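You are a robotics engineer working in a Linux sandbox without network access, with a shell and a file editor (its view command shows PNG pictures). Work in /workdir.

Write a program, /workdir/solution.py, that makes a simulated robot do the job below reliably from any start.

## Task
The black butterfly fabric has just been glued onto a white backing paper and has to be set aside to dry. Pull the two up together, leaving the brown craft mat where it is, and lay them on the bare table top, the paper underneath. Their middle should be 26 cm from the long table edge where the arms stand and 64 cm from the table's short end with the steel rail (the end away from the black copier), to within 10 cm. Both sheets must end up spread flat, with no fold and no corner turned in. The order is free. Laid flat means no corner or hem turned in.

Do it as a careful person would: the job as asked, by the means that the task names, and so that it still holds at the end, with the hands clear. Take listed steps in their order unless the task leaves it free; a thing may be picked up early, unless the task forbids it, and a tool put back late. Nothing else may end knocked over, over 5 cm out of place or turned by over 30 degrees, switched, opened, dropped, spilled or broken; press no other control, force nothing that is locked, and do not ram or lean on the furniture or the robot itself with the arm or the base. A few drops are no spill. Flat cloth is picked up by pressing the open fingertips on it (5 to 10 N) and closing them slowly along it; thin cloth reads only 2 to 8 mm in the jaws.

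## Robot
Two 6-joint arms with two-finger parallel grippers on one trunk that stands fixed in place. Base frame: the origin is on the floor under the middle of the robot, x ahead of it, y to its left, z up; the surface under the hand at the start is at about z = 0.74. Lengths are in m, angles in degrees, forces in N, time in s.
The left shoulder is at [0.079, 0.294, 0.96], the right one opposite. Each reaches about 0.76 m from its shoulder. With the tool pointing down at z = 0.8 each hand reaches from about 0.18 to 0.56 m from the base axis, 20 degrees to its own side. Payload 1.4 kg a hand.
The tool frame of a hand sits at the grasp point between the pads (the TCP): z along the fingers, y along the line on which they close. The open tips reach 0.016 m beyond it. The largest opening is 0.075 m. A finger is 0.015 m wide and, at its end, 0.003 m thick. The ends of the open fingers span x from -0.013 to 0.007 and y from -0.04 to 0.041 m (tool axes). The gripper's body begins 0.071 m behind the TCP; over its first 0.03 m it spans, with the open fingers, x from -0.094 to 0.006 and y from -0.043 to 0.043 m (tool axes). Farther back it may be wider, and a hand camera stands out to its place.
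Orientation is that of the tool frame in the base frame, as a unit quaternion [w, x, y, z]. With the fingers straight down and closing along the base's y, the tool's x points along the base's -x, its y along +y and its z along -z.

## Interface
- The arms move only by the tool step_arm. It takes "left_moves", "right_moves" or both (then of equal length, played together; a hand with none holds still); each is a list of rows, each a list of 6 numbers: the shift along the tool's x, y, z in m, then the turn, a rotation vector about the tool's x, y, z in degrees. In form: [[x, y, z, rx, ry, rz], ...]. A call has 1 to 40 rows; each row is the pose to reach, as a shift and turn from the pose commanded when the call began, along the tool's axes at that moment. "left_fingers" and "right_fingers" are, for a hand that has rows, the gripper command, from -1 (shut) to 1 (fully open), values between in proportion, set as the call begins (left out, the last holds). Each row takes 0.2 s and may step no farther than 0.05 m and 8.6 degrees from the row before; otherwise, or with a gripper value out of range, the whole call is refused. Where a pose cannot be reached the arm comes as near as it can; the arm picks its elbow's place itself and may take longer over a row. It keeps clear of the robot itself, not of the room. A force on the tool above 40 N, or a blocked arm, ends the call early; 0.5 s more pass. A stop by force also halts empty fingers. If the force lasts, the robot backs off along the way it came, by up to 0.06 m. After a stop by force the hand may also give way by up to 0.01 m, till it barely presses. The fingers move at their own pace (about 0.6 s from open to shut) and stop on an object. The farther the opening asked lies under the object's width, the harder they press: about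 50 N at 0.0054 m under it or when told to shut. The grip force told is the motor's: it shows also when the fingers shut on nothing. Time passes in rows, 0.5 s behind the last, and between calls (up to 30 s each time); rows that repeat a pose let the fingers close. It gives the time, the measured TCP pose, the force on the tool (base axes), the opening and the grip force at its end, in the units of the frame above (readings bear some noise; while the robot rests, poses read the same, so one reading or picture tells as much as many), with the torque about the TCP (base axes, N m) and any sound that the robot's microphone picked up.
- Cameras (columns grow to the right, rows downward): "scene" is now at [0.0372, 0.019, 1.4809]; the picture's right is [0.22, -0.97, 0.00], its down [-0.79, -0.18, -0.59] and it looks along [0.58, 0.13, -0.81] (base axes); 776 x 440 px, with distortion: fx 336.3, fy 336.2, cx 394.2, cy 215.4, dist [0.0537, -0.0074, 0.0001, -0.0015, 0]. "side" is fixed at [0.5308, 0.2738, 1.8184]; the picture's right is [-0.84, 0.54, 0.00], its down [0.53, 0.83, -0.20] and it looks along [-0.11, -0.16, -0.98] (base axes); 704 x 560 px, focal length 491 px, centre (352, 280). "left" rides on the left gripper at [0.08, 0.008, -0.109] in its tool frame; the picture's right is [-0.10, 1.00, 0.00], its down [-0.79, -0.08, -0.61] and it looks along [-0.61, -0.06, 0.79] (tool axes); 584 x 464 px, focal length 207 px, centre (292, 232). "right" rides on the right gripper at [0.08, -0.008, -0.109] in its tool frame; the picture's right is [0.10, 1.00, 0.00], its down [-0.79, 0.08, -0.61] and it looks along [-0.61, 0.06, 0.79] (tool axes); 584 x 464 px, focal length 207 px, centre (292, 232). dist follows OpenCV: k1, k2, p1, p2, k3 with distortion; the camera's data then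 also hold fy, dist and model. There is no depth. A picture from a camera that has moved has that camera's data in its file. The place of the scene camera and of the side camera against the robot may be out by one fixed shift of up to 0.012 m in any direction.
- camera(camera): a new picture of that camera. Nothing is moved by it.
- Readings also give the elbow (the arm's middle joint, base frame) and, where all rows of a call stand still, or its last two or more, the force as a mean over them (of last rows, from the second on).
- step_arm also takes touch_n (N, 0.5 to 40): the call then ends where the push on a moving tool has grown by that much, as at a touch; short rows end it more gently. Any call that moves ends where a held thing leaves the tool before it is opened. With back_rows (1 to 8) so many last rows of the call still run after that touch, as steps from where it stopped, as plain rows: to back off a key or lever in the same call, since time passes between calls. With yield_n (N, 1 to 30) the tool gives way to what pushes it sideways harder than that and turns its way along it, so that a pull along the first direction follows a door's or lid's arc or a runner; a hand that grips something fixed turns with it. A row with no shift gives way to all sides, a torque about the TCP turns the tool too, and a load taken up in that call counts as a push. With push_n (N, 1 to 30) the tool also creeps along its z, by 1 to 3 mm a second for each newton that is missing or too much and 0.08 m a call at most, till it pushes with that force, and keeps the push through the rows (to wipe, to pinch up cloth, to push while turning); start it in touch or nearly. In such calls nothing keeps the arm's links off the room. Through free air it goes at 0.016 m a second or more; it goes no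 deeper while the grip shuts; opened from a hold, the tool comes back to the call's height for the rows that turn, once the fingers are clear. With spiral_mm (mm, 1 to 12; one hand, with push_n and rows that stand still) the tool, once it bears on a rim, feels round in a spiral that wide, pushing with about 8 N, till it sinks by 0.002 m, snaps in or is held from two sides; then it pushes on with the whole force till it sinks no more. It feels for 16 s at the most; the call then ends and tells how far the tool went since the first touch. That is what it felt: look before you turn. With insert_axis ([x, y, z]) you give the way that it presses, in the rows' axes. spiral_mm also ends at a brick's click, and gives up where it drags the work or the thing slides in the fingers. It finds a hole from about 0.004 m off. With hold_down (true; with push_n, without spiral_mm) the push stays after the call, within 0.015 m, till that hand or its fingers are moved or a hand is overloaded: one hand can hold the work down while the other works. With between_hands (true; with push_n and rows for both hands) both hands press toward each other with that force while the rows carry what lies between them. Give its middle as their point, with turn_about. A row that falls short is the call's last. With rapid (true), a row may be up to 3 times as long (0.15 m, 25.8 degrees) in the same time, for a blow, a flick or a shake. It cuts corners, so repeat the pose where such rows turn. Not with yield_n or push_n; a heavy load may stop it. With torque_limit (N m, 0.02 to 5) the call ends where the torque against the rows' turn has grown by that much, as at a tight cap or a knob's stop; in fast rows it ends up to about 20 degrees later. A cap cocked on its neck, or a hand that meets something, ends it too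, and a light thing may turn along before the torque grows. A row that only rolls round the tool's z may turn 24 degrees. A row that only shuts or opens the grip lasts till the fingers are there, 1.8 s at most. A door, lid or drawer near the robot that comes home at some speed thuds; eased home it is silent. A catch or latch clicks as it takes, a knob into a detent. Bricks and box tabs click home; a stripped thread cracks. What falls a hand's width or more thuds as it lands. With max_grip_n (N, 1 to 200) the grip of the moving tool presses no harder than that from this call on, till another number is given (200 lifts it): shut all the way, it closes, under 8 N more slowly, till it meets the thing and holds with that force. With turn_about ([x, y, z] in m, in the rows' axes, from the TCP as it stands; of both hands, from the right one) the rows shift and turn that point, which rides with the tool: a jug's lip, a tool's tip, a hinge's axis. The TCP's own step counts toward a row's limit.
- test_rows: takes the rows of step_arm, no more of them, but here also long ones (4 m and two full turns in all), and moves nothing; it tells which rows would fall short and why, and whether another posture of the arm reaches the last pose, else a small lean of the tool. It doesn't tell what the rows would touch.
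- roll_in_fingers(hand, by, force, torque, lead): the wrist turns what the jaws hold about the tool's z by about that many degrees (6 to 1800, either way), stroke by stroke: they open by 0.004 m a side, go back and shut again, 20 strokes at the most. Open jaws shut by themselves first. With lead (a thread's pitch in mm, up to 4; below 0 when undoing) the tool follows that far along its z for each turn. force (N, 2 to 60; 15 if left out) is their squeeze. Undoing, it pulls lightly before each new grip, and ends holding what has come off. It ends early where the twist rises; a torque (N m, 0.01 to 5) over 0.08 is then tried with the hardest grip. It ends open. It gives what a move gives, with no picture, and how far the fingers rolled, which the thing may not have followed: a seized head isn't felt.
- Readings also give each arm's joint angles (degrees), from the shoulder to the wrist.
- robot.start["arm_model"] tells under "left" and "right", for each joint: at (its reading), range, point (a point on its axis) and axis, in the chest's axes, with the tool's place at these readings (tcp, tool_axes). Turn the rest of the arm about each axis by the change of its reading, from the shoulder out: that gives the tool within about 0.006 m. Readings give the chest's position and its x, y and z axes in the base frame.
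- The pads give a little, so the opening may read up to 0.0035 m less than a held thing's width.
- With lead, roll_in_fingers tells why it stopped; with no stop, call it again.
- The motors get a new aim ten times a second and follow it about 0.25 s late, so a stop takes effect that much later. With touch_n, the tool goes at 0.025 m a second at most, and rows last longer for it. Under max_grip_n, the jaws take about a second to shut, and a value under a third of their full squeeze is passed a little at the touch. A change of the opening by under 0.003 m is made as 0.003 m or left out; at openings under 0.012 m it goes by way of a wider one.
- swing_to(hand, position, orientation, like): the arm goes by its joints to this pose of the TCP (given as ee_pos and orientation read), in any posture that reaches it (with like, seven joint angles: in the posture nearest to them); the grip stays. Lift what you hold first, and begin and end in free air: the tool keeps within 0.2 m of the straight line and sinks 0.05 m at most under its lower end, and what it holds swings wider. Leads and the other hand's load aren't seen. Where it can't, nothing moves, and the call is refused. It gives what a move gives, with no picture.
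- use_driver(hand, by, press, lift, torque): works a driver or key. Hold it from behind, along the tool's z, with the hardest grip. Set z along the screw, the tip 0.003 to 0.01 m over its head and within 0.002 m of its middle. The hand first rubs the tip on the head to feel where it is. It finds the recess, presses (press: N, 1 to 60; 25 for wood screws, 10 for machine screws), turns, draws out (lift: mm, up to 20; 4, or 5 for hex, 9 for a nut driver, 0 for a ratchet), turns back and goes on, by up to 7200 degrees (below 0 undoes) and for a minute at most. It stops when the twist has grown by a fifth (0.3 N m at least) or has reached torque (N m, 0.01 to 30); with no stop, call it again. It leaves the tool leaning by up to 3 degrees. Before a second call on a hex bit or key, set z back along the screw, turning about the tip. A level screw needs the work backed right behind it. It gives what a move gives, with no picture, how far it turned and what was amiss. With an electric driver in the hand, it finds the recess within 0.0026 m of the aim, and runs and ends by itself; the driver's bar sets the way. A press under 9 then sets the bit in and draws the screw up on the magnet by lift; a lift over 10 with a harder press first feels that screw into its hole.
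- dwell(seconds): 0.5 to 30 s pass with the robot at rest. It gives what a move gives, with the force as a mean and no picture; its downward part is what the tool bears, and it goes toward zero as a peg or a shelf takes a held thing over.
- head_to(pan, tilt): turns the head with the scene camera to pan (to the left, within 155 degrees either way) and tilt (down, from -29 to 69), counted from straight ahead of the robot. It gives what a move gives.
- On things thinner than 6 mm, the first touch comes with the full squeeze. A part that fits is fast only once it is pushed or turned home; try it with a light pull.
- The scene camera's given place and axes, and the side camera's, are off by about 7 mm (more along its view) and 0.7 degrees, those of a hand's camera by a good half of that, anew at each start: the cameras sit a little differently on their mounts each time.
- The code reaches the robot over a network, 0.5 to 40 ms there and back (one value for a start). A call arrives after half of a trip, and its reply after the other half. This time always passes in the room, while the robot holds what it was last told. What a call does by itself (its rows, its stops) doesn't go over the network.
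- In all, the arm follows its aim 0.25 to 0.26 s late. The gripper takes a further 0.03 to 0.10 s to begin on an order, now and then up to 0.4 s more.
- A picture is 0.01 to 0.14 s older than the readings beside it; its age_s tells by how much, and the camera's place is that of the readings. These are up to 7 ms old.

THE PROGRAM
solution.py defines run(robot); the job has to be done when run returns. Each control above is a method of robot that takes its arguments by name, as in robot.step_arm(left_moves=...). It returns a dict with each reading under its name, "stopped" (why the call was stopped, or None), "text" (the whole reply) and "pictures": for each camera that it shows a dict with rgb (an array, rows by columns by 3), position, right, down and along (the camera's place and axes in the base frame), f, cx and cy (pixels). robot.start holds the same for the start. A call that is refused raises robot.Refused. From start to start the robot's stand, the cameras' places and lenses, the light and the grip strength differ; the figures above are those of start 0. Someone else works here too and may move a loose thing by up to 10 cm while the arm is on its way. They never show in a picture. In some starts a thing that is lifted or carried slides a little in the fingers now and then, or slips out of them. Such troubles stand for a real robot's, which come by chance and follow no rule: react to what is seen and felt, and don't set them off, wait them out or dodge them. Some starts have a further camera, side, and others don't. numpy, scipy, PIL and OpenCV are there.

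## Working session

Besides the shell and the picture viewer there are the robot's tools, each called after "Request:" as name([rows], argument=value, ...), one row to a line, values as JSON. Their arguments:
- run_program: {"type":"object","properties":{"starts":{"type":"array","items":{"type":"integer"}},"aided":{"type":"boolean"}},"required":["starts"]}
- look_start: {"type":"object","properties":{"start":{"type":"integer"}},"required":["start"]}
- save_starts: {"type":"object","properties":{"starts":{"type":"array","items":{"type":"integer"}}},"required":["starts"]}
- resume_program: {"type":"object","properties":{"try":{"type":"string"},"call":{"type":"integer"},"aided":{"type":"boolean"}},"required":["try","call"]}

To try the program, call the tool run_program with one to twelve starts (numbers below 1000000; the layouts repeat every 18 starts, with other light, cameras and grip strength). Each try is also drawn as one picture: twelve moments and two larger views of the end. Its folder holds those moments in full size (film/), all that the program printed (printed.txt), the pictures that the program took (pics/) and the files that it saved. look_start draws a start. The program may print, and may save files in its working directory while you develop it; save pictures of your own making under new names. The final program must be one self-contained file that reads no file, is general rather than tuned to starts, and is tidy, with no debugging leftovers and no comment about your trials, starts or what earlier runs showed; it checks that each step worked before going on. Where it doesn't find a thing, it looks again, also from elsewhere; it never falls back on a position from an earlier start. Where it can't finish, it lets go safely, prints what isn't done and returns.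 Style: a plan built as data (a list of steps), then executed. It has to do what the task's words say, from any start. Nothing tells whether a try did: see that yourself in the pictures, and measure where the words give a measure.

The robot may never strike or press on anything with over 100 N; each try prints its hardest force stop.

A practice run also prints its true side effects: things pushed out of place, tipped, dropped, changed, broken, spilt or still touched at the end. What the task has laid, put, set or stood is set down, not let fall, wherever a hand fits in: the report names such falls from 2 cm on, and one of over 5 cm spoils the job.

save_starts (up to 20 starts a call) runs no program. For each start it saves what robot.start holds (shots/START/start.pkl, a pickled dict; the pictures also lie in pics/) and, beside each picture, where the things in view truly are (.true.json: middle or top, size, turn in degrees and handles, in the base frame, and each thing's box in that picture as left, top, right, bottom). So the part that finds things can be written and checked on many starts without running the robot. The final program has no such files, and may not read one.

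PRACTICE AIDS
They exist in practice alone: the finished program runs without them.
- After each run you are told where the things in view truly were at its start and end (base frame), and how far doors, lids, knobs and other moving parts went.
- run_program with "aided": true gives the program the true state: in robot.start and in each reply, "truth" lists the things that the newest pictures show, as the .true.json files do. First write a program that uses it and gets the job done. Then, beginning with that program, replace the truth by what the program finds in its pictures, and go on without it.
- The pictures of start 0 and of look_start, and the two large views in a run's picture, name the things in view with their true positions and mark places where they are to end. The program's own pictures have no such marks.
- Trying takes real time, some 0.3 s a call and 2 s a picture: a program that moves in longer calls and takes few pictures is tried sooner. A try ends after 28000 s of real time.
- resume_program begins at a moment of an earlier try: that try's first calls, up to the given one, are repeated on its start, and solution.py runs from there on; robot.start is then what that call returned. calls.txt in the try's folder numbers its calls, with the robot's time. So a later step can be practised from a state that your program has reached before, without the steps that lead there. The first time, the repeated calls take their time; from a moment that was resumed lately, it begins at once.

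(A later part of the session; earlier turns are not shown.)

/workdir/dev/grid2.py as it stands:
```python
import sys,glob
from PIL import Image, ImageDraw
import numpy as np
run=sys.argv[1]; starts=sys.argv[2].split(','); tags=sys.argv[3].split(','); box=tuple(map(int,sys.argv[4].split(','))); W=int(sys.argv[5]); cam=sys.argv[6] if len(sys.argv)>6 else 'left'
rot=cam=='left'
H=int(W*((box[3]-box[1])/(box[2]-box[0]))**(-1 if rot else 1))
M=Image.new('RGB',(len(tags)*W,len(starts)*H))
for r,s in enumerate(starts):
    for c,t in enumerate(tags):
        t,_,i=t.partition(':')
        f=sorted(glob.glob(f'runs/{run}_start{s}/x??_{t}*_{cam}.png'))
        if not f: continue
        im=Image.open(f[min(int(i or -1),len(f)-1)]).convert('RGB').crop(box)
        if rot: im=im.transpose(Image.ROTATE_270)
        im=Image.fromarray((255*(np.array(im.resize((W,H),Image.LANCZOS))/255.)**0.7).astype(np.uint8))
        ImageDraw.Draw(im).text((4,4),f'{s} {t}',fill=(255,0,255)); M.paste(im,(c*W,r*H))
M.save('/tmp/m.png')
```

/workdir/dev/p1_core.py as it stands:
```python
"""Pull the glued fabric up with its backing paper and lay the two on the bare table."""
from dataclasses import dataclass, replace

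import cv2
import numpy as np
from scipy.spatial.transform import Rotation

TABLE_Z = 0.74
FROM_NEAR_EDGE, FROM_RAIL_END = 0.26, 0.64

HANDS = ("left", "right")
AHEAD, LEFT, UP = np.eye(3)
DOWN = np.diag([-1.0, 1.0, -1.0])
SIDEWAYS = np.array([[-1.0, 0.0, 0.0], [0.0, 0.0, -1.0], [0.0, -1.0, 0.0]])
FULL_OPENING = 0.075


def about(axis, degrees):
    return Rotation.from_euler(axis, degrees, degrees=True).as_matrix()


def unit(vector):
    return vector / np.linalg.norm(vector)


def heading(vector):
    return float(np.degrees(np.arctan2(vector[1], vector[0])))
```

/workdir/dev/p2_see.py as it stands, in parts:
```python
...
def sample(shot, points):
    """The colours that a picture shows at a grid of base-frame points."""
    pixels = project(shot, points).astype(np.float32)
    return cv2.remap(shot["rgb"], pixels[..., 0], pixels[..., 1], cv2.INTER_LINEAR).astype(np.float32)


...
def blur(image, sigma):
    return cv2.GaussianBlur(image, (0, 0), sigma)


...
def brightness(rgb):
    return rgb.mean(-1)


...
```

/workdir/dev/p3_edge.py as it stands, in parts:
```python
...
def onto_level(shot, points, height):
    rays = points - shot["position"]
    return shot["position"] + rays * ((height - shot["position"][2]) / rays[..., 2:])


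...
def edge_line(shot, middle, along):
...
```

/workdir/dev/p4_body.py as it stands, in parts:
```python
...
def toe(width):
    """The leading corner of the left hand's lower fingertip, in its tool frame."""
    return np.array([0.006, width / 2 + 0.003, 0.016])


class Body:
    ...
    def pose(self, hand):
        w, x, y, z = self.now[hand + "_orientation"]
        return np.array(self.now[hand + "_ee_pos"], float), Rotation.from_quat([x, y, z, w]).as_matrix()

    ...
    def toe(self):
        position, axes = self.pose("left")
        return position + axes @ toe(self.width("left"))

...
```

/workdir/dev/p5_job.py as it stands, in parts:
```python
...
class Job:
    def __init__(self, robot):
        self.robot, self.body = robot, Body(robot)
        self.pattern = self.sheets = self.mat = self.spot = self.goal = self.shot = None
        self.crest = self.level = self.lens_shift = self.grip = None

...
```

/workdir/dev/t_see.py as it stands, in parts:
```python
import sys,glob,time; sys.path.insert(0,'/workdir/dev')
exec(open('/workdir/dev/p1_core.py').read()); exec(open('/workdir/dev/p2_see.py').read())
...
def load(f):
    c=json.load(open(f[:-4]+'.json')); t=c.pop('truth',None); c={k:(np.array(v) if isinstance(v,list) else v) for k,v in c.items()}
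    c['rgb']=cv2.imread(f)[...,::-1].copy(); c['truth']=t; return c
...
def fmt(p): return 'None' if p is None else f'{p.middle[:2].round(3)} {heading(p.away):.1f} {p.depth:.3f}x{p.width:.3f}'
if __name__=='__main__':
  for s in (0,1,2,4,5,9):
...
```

View /tmp/m.png

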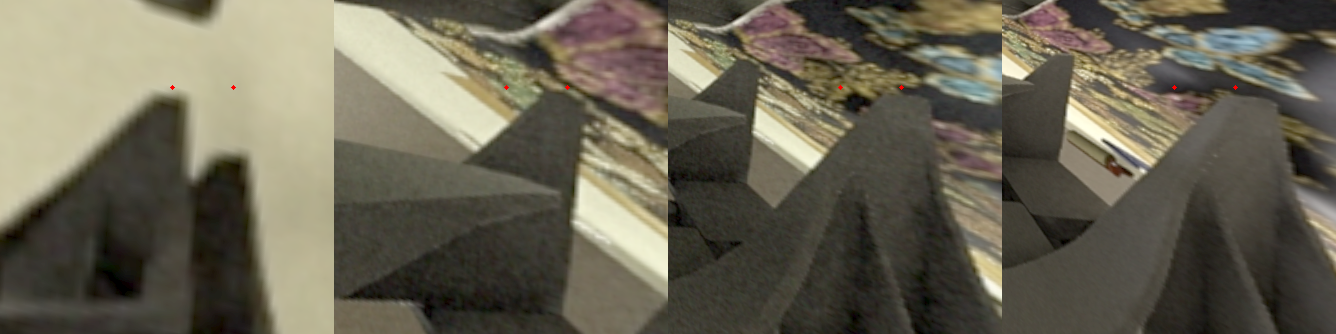

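```bash
cd /workdir && cat > dev/t_hump.py <<'E'
import sys,glob; sys.path.insert(0,'/workdir/dev')
exec(open('/workdir/dev/t_see.py').read().split("if __name__")[0]); exec(open('/workdir/dev/p3_edge.py').read())
from PIL import Image
def pose(c,h):
    w,x,y,z=c[h+'_orientation']; return np.array(c[h+'_ee_pos']),Rotation.from_quat([x,y,z,w]).as_matrix()
def expected(c):
    left=np.cross(UP,c['away']); e=c['edge']+0.01*left; e=e+((pose(c,'right')[0]-e)@c['away'])*c['away']; e[2]=c['level']; return e
if __name__=='__main__':
  rows=[]
  for s in sys.argv[2:]:
    row=[]
    for f in [glob.glob(f'/workdir/runs/{sys.argv[1]}_start{s}/x*_after-set*_left.png')[0]]+sorted(glob.glob(f'/workdir/runs/{sys.argv[1]}_start{s}/x??_[rs][al]*_left.png'))[:2]:
        c=load(f); c['position']=c['position']+pose(c,'left')[1]@c['lens_shift']; e=expected(c)
        k,m,way=edge_line(c,e,c['away'])
        S,T=np.arange(-0.09,0.09,0.0005),np.arange(-0.05,0.04,0.0005)
        im=(255*(sample(c,e+S[None,:,None]*-c['away']+T[:,None,None]*np.cross(UP,c['away']))/255)**0.7).astype(np.uint8)
        px=lambda q:(int((-(q-e)@c['away']+0.09)/0.0005),int(((q-e)@np.cross(UP,c['away'])+0.05)/0.0005))
        cv2.line(im,px(m-0.1*way),px(m+0.1*way),(255,0,0),1); cv2.putText(im,f'{s} {k:.2f} {heading(way)-heading(c["away"]):.0f}',(3,170),0,0.5,(255,0,255))
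        row.append(im)
    rows.append(np.hstack(row))
  Image.fromarray(np.vstack(rows)).save('/tmp/m.png')
E
python dev/t_hump.py 015 0 2 5 8
```

```text
(no output)
```

View /tmp/m.png

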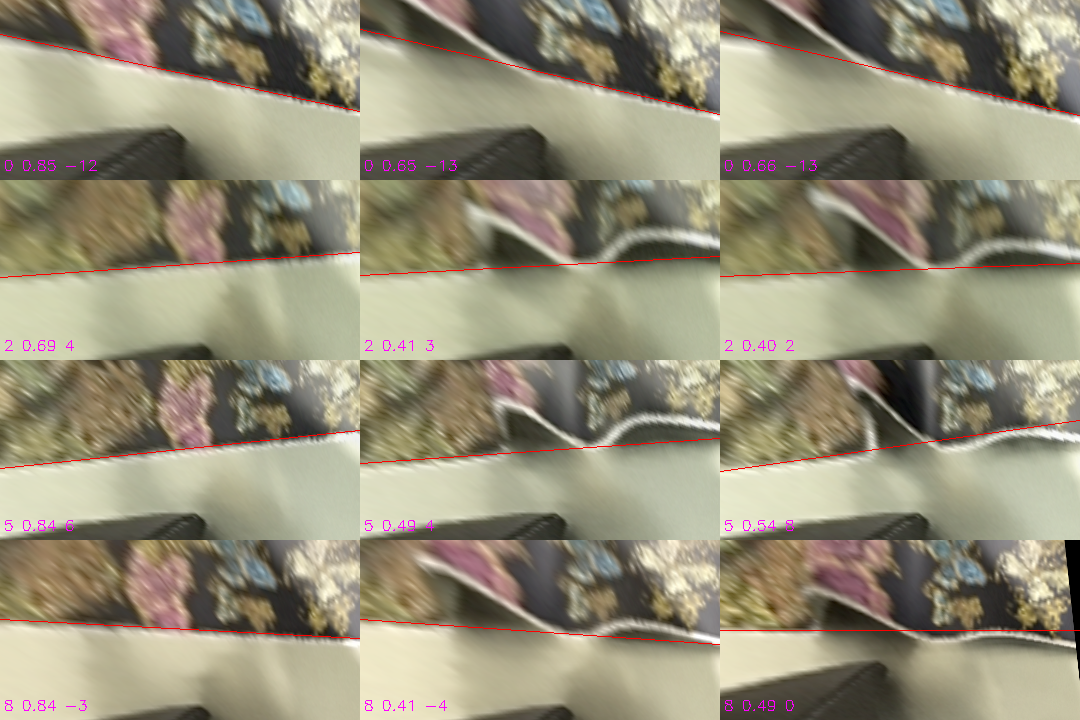

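```bash
cd /workdir && for s in 2 8 3; do echo == $s; grep -E "^(grip|pull|lay|let)" runs/015_start$s/log.txt | grep " L " | sed 's/ R p.*//; s/M=[^ ]* //' | cut -c1-170; done; grep -E "^  T.*(grip|pull|lay|check)" runs/015_start2/log.txt; python dev/grid2.py 015 2,4,8 after-pull,after-lay,check 130,60,620,350 440 scene
```

```text
== 2
grip_edge t=46.4 L p=[0.4949,0.0951,0.7669] aim-p=[-0.002,0.005,0.004] z=[0.35,-0.83,-0.43] F=[0.0,4.9,2.9] w=0.0398 toe=[0.4952,0.0907,0.7387]
grip_edge t=48.3 L p=[0.484,0.084,0.7623] aim-p=[0.009,0.016,0.009] z=[0.31,-0.84,-0.45] F=[0.2,0.0,0.9] w=0.0016 toe=[0.4832,0.0708,0.7508] 
pull_up t=52.3 L p=[0.4418,0.0853,1.0904] aim-p=[-0.002,-0.001,0.006] z=[0.32,-0.4,-0.86] F=[-9.7,3.8,-8.3] w=0.0016 toe=[0.4412,0.0815,1.0733] 
lay_down t=56.8 L p=[0.5408,0.4105,0.7913] aim-p=[-0.001,0.0,-0.004] z=[0.37,-0.72,-0.59] F=[-10.3,-7.6,2.9] w=0.0016 toe=[0.5411,0.3997,0.7776] 
let_go t=59.4 L p=[0.5413,0.41,0.7914] aim-p=[-0.001,0.001,-0.005] z=[0.37,-0.71,-0.6] F=[0.4,0.7,0.2] w=0.0177 toe=[0.5414,0.4043,0.7714] 
let_go t=60.7 L p=[0.5384,0.4157,0.7596] aim-p=[0.003,0.004,0.005] z=[0.39,-0.6,-0.7] F=[8.3,5.5,-2.8] w=0.0177 toe=[0.5349,0.4093,0.7401] 
let_go t=61.9 L p=[0.5193,0.4444,0.7686] aim-p=[0.003,-0.003,0.006] z=[0.28,-0.4,-0.87] F=[-2.5,-0.7,-1.4] w=0.0177 toe=[0.5128,0.4429,0.7489] 
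let_go t=63.0 L p=[0.4935,0.4515,0.8594] aim-p=[-0.006,-0.001,-0.003] z=[0.29,-0.4,-0.87] F=[2.7,1.5,-0.2] w=0.0177 toe=[0.4873,0.4502,0.8396] 
== 8
grip_edge t=42.6 L p=[0.5016,0.104,0.7674] aim-p=[-0.005,0.0,0.005] z=[0.31,-0.84,-0.44] F=[2.5,4.9,2.4] w=0.0398 toe=[0.5018,0.0997,0.7391]
grip_edge t=44.5 L p=[0.488,0.0932,0.7616] aim-p=[0.009,0.011,0.011] z=[0.27,-0.85,-0.46] F=[-1.1,0.7,1.0] w=0.0018 toe=[0.4867,0.0801,0.75] 
pull_up t=48.4 L p=[0.4421,0.0901,1.0951] aim-p=[-0.002,0.003,0.003] z=[0.31,-0.41,-0.86] F=[-8.7,3.3,-8.1] w=0.0018 toe=[0.4415,0.0864,1.078] 
lay_down t=53.1 L p=[0.5393,0.4173,0.7917] aim-p=[0.001,-0.006,-0.004] z=[0.36,-0.72,-0.6] F=[4.3,3.6,-0.3] w=0.0018 toe=[0.5394,0.4066,0.7779] 
let_go t=54.6 L p=[0.5393,0.4166,0.7913] aim-p=[0.001,-0.005,-0.003] z=[0.36,-0.72,-0.6] F=[-5.0,-4.1,1.0] w=0.0176 toe=[0.5392,0.4109,0.7713] 
let_go t=56.0 L p=[0.5376,0.4203,0.7611] aim-p=[0.001,0.006,0.005] z=[0.4,-0.59,-0.7] F=[7.7,5.2,-1.5] w=0.0176 toe=[0.5342,0.4141,0.7416] 
let_go t=57.3 L p=[0.5182,0.449,0.7696] aim-p=[0.002,-0.001,0.006] z=[0.28,-0.41,-0.87] F=[7.7,5.4,-3.6] w=0.0176 toe=[0.5118,0.4473,0.7499] 
let_go t=58.6 L p=[0.4885,0.4567,0.8588] aim-p=[-0.003,0.001,-0.001] z=[0.29,-0.4,-0.87] F=[-0.2,-1.0,-1.6] w=0.0176 toe=[0.4824,0.4553,0.839] 
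== 3
grip_edge t=44.0 L p=[0.4484,0.1042,0.7661] aim-p=[-0.003,0.005,0.004] z=[0.37,-0.82,-0.44] F=[2.1,2.8,1.5] w=0.0398 toe=[0.4489,0.0999,0.7379]
grip_edge t=45.8 L p=[0.4384,0.0984,0.7613] aim-p=[0.007,0.011,0.009] z=[0.34,-0.82,-0.46] F=[0.8,0.6,-0.2] w=0.0017 toe=[0.4381,0.0852,0.7497] 
pull_up t=48.1 L p=[0.4357,0.0988,0.9244] aim-p=[0.003,-0.0,0.012] z=[0.32,-0.39,-0.86] F=[-1.8,1.8,-2.9] w=0.0017 toe=[0.435,0.095,0.9073] 
lay_down t=51.8 L p=[0.5204,0.4251,0.7976] aim-p=[-0.004,-0.001,-0.011] z=[0.38,-0.72,-0.59] F=[-10.1,-8.1,2.2] w=0.0017 toe=[0.5208,0.4143,0.7839] 
let_go t=54.2 L p=[0.521,0.4246,0.7975] aim-p=[-0.004,-0.001,-0.011] z=[0.38,-0.71,-0.59] F=[-0.3,0.5,0.6] w=0.0178 toe=[0.5213,0.4189,0.7775] 
let_go t=55.5 L p=[0.5208,0.4289,0.7608] aim-p=[0.0,0.006,0.003] z=[0.4,-0.61,-0.69] F=[6.5,4.6,-1.9] w=0.0175 toe=[0.5175,0.4223,0.7414] 
let_go t=56.8 L p=[0.4996,0.4603,0.7701] aim-p=[0.003,-0.004,0.004] z=[0.28,-0.39,-0.88] F=[9.2,7.1,-3.0] w=0.0178 toe=[0.4931,0.459,0.7504] 
let_go t=57.9 L p=[0.4684,0.4648,0.8566] aim-p=[-0.001,0.001,-0.001] z=[0.28,-0.4,-0.87] F=[0.5,0.8,-1.7] w=0.0178 toe=[0.4621,0.4635,0.8368] 
  T x11_after-grip_edge_left [0.476, -0.065, 0.744] [[0.636,0.104,0.757],[0.324,0.108,0.775],[0.315,-0.235,0.74],[0.629,-0.242,0.74]] top 0.775 open 1.0
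  T x12_after-pull_up_scene [0.436, 0.076, 0.936] [[0.592,0.114,1.097],[0.286,0.117,1.109],[0.292,0.107,0.762],[0.589,0.043,0.763]] top 1.111 open 0.15
  T x13_after-lay_down_scene [0.561, 0.266, 0.75] [[0.687,0.456,0.776],[0.395,0.415,0.74],[0.435,0.07,0.74],[0.744,0.125,0.74]] top 0.802 open 0.96
  T x14_check_scene [0.56, 0.259, 0.741] [[0.682,0.459,0.744],[0.375,0.402,0.742],[0.438,0.059,0.74],[0.747,0.117,0.74]] top 0.751 open 1.0
```

View /tmp/m.png

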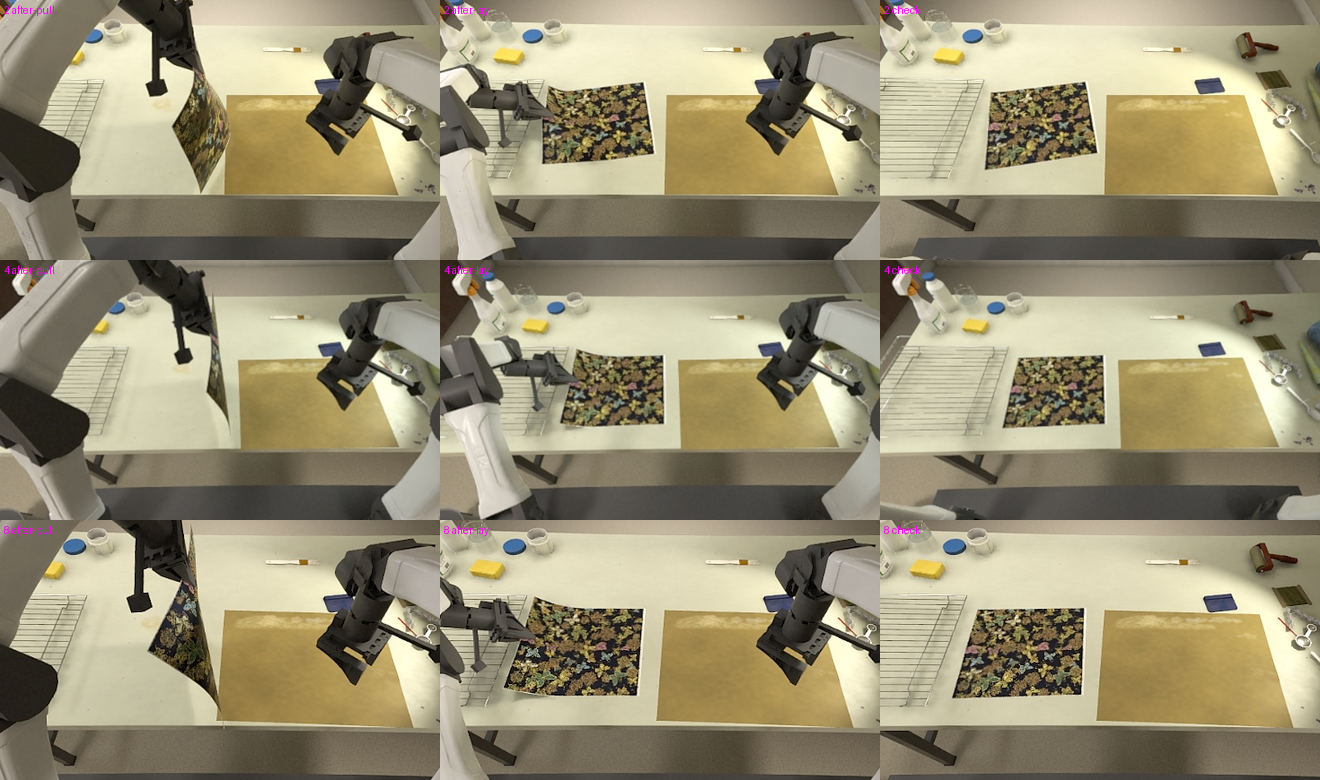

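```bash
cd /workdir && cat > dev/p3_edge.py <<'E'


# ---------------------------------------------------------------- seeing the edge from the left hand

def paleness(rgb):
    """High on white and on the table, low on black and on strong colours."""
    return np.log(rgb.min(-1) + 10.0)


def find_edge(shot, middle, along):
    """The sheets' straight left edge near a guessed one, as (contrast, a point on it, its direction)."""
    lengthwise, across = np.arange(-0.07, 0.08, 0.002), np.arange(-0.04, 0.04, 0.0005)
    found = []
    for turn in np.arange(-20.0, 20.1, 0.5):
        way = about("z", turn) @ along
        out = np.cross(UP, way)
        pale = paleness(sample(shot, middle + lengthwise[:, None, None] * way + across[None, :, None] * out))
        pale = cv2.morphologyEx(pale, cv2.MORPH_OPEN, np.ones((3, 9)))
        step = np.convolve(np.clip(pale[:, 6:] - pale[:, :-6], -0.5, 1.0).mean(0), np.ones(5) / 5, "same")
        found.append((float(step.max()), middle + across[3 + step.argmax()] * out, way))
    return max(found, key=lambda line: line[0])


def best_path(score, max_jump=3, bend_cost=0.02):
    """One column for each row, changing smoothly, with the highest total score."""
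    jumps = np.arange(-max_jump, max_jump + 1)
    total, back = score[0], []
    for row in score[1:]:
        padded = np.pad(total, max_jump, constant_values=-np.inf)
        options = np.array([padded[max_jump + j:len(padded) - max_jump + j] - bend_cost * j * j for j in jumps])
        back.append(jumps[options.argmax(0)])
        total = options.max(0) + row
    path = [int(total.argmax())]
    for jump in back[::-1]:
        path.append(path[-1] + jump[path[-1]])
    return np.array(path[::-1])


def find_hump(shot, middle, along):
    """Trace the paper's white edge over the line on which it lay flat: the place under the crest, and its height."""
    lengthwise, heights = np.arange(-0.06, 0.08, 0.001), np.arange(-0.006, 0.026, 0.0005)
    pale = blur(paleness(sample(shot, middle + lengthwise[:, None, None] * along + heights[None, :, None] * UP)), 0.7)
    above, below = np.roll(pale, -4, 1), np.roll(pale, 4, 1)
    score = np.clip(pale - above, 0, 0.8) + 2 * np.clip(pale - np.maximum(above, below), 0, 0.4)
    outlines = np.clip(pale[:, :-3] - pale[:, 3:] - 0.45, 0, 0.4)
    score -= 0.8 * np.pad(outlines.cumsum(1), ((0, 0), (5, 0)))[:, :-2]
    score[:, :4] = score[:, -4:] = -1
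    path = best_path(score)
    if DBG is not None:
        im = (255*(sample(shot, middle + lengthwise[:, None, None] * along + heights[None, :, None] * UP)/255)**0.7).astype(np.uint8); im[np.arange(len(path))[::2], path[::2]] = (255, 0, 0); im[::4,12]=(0,255,255)
        DBG.append(cv2.resize(im.transpose(1, 0, 2)[::-1,::-1], None, fx=2.4, fy=1.5))
    rise = np.convolve(heights[path], np.ones(9) / 9, "same")
    peak = np.argmax(rise * np.exp(-(lengthwise / 0.08) ** 2))
    stretch = np.cumsum(rise < 0.6 * rise[peak])
    return middle + lengthwise[stretch == stretch[peak]].mean() * along, float(rise[peak])
DBG=None


def lens_error(shot, pose, width):
    """How far the left camera sits from its given place, in tool axes, judged by where it sees the lower fingertip."""
    y, z = width / 2 + np.arange(-0.012, 0.014, 0.0005), np.arange(0.03, -0.012, -0.0005)
    plane = np.stack(np.broadcast_arrays(toe(width)[0], y[None, :], z[:, None]), -1)
    grey = brightness(sample(shot, pose[0] + plane @ pose[1].T))
    dark = grey < 0.5 * (np.percentile(grey, 5) + np.median(grey[:, y > width / 2]))
    labels = cv2.connectedComponents(dark.astype(np.uint8))[1]
    at_root = labels[-1, dark[-1] & (y > width / 2 - 0.003)]
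    if len(at_root) == 0:
        return np.zeros(3)
    rows, columns = np.nonzero(labels == np.bincount(at_root).argmax())
    error = np.array([0.0, width / 2 + 0.0012 - y[columns[rows <= rows.min() + 3]].mean(), 0.016 - z[rows.min()]])
    return error if np.linalg.norm(error) < 0.012 else np.zeros(3)
E
cat > dev/t_hump.py <<'E'
import sys,glob; sys.path.insert(0,'/workdir/dev')
exec(open('/workdir/dev/t_see.py').read().split("if __name__")[0]); exec(open('/workdir/dev/p3_edge.py').read()); exec(open('/workdir/dev/p4_body.py').read())
from PIL import Image
def pose(c,h):
    w,x,y,z=c[h+'_orientation']; return np.array(c[h+'_ee_pos']),Rotation.from_quat([x,y,z,w]).as_matrix()
def expected(c):
    left=np.cross(UP,c['away']); e=c['edge']+0.01*left; e=e+((pose(c,'right')[0]-e)@c['away'])*c['away']; e[2]=c['level']+0.002; return e
if __name__=='__main__':
  DBG=[]
  for s in sys.argv[2:]:
    d=f'/workdir/runs/{sys.argv[1]}_start{s}/'
    c=load(sorted(glob.glob(d+'x??_set*_left.png'))[0]); sh=lens_error(c,pose(c,'left'),0.04)
    def get(f):
        c=load(f); c['position']=c['position']+pose(c,'left')[1]@sh; return c
    c=get(glob.glob(d+'x*_after-set*_left.png')[0]); e=expected(c); k,m,way=find_edge(c,e,c['away'])
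    t=f'{s} lens {(sh*1000).round(1)} {(lens_error(load(glob.glob(d+"x*_after-set*_left.png")[0]),pose(c,"left"),0.04)*1000).round(1)} con {k:.2f}'
    for f in sorted(glob.glob(d+'x??_raise*_left.png')):
        cr,h=find_hump(get(f),m,way); t+=f' | {((cr-e)*1000)[:2].round()} h {h*1000:.1f}'
        cv2.putText(DBG[-1],s,(3,15),0,0.5,(255,0,255))
    print(t)
  while len(DBG)%4: DBG.append(DBG[0]*0)
  Image.fromarray(np.vstack([np.hstack(DBG[i:i+4]) for i in range(0,len(DBG),4)])).save('/tmp/m.png')
E
python dev/t_hump.py 015 0 1 2 3 4 5 7 8
```

```text
0 lens [0. 0. 0.] [ 0.   5.6 -1. ] con 0.85 | [ 35. -21.] h 12.7 | [ 34. -21.] h 15.2
1 lens [ 0.  -1.3 10.5] [ 0.  -4.5  9. ] con 0.93 | [ 6. -5.] h 12.8
2 lens [ 0.  -1.1 -6. ] [ 0.  -1.3 -5.5] con 0.69 | [ 1. -3.] h 9.5 | [ 5. -3.] h 11.3
3 lens [0.  0.8 5.5] [0.  0.4 5.5] con 0.79 | [ 2. -1.] h 9.7
4 lens [0.  1.1 1.5] [0.  0.7 1.5] con 0.87 | [9. 7.] h 9.4
5 lens [0.  2.6 4. ] [0.  2.7 4.5] con 0.84 | [-7. -1.] h 7.8 | [-9. -2.] h 10.7
7 lens [0.  2.6 7. ] [0.  2.3 6.5] con 0.79 | [ 9. 12.] h 9.8
8 lens [0.  0.6 2. ] [ 0.  -0.2  1. ] con 0.84 | [18. -3.] h 11.3
```

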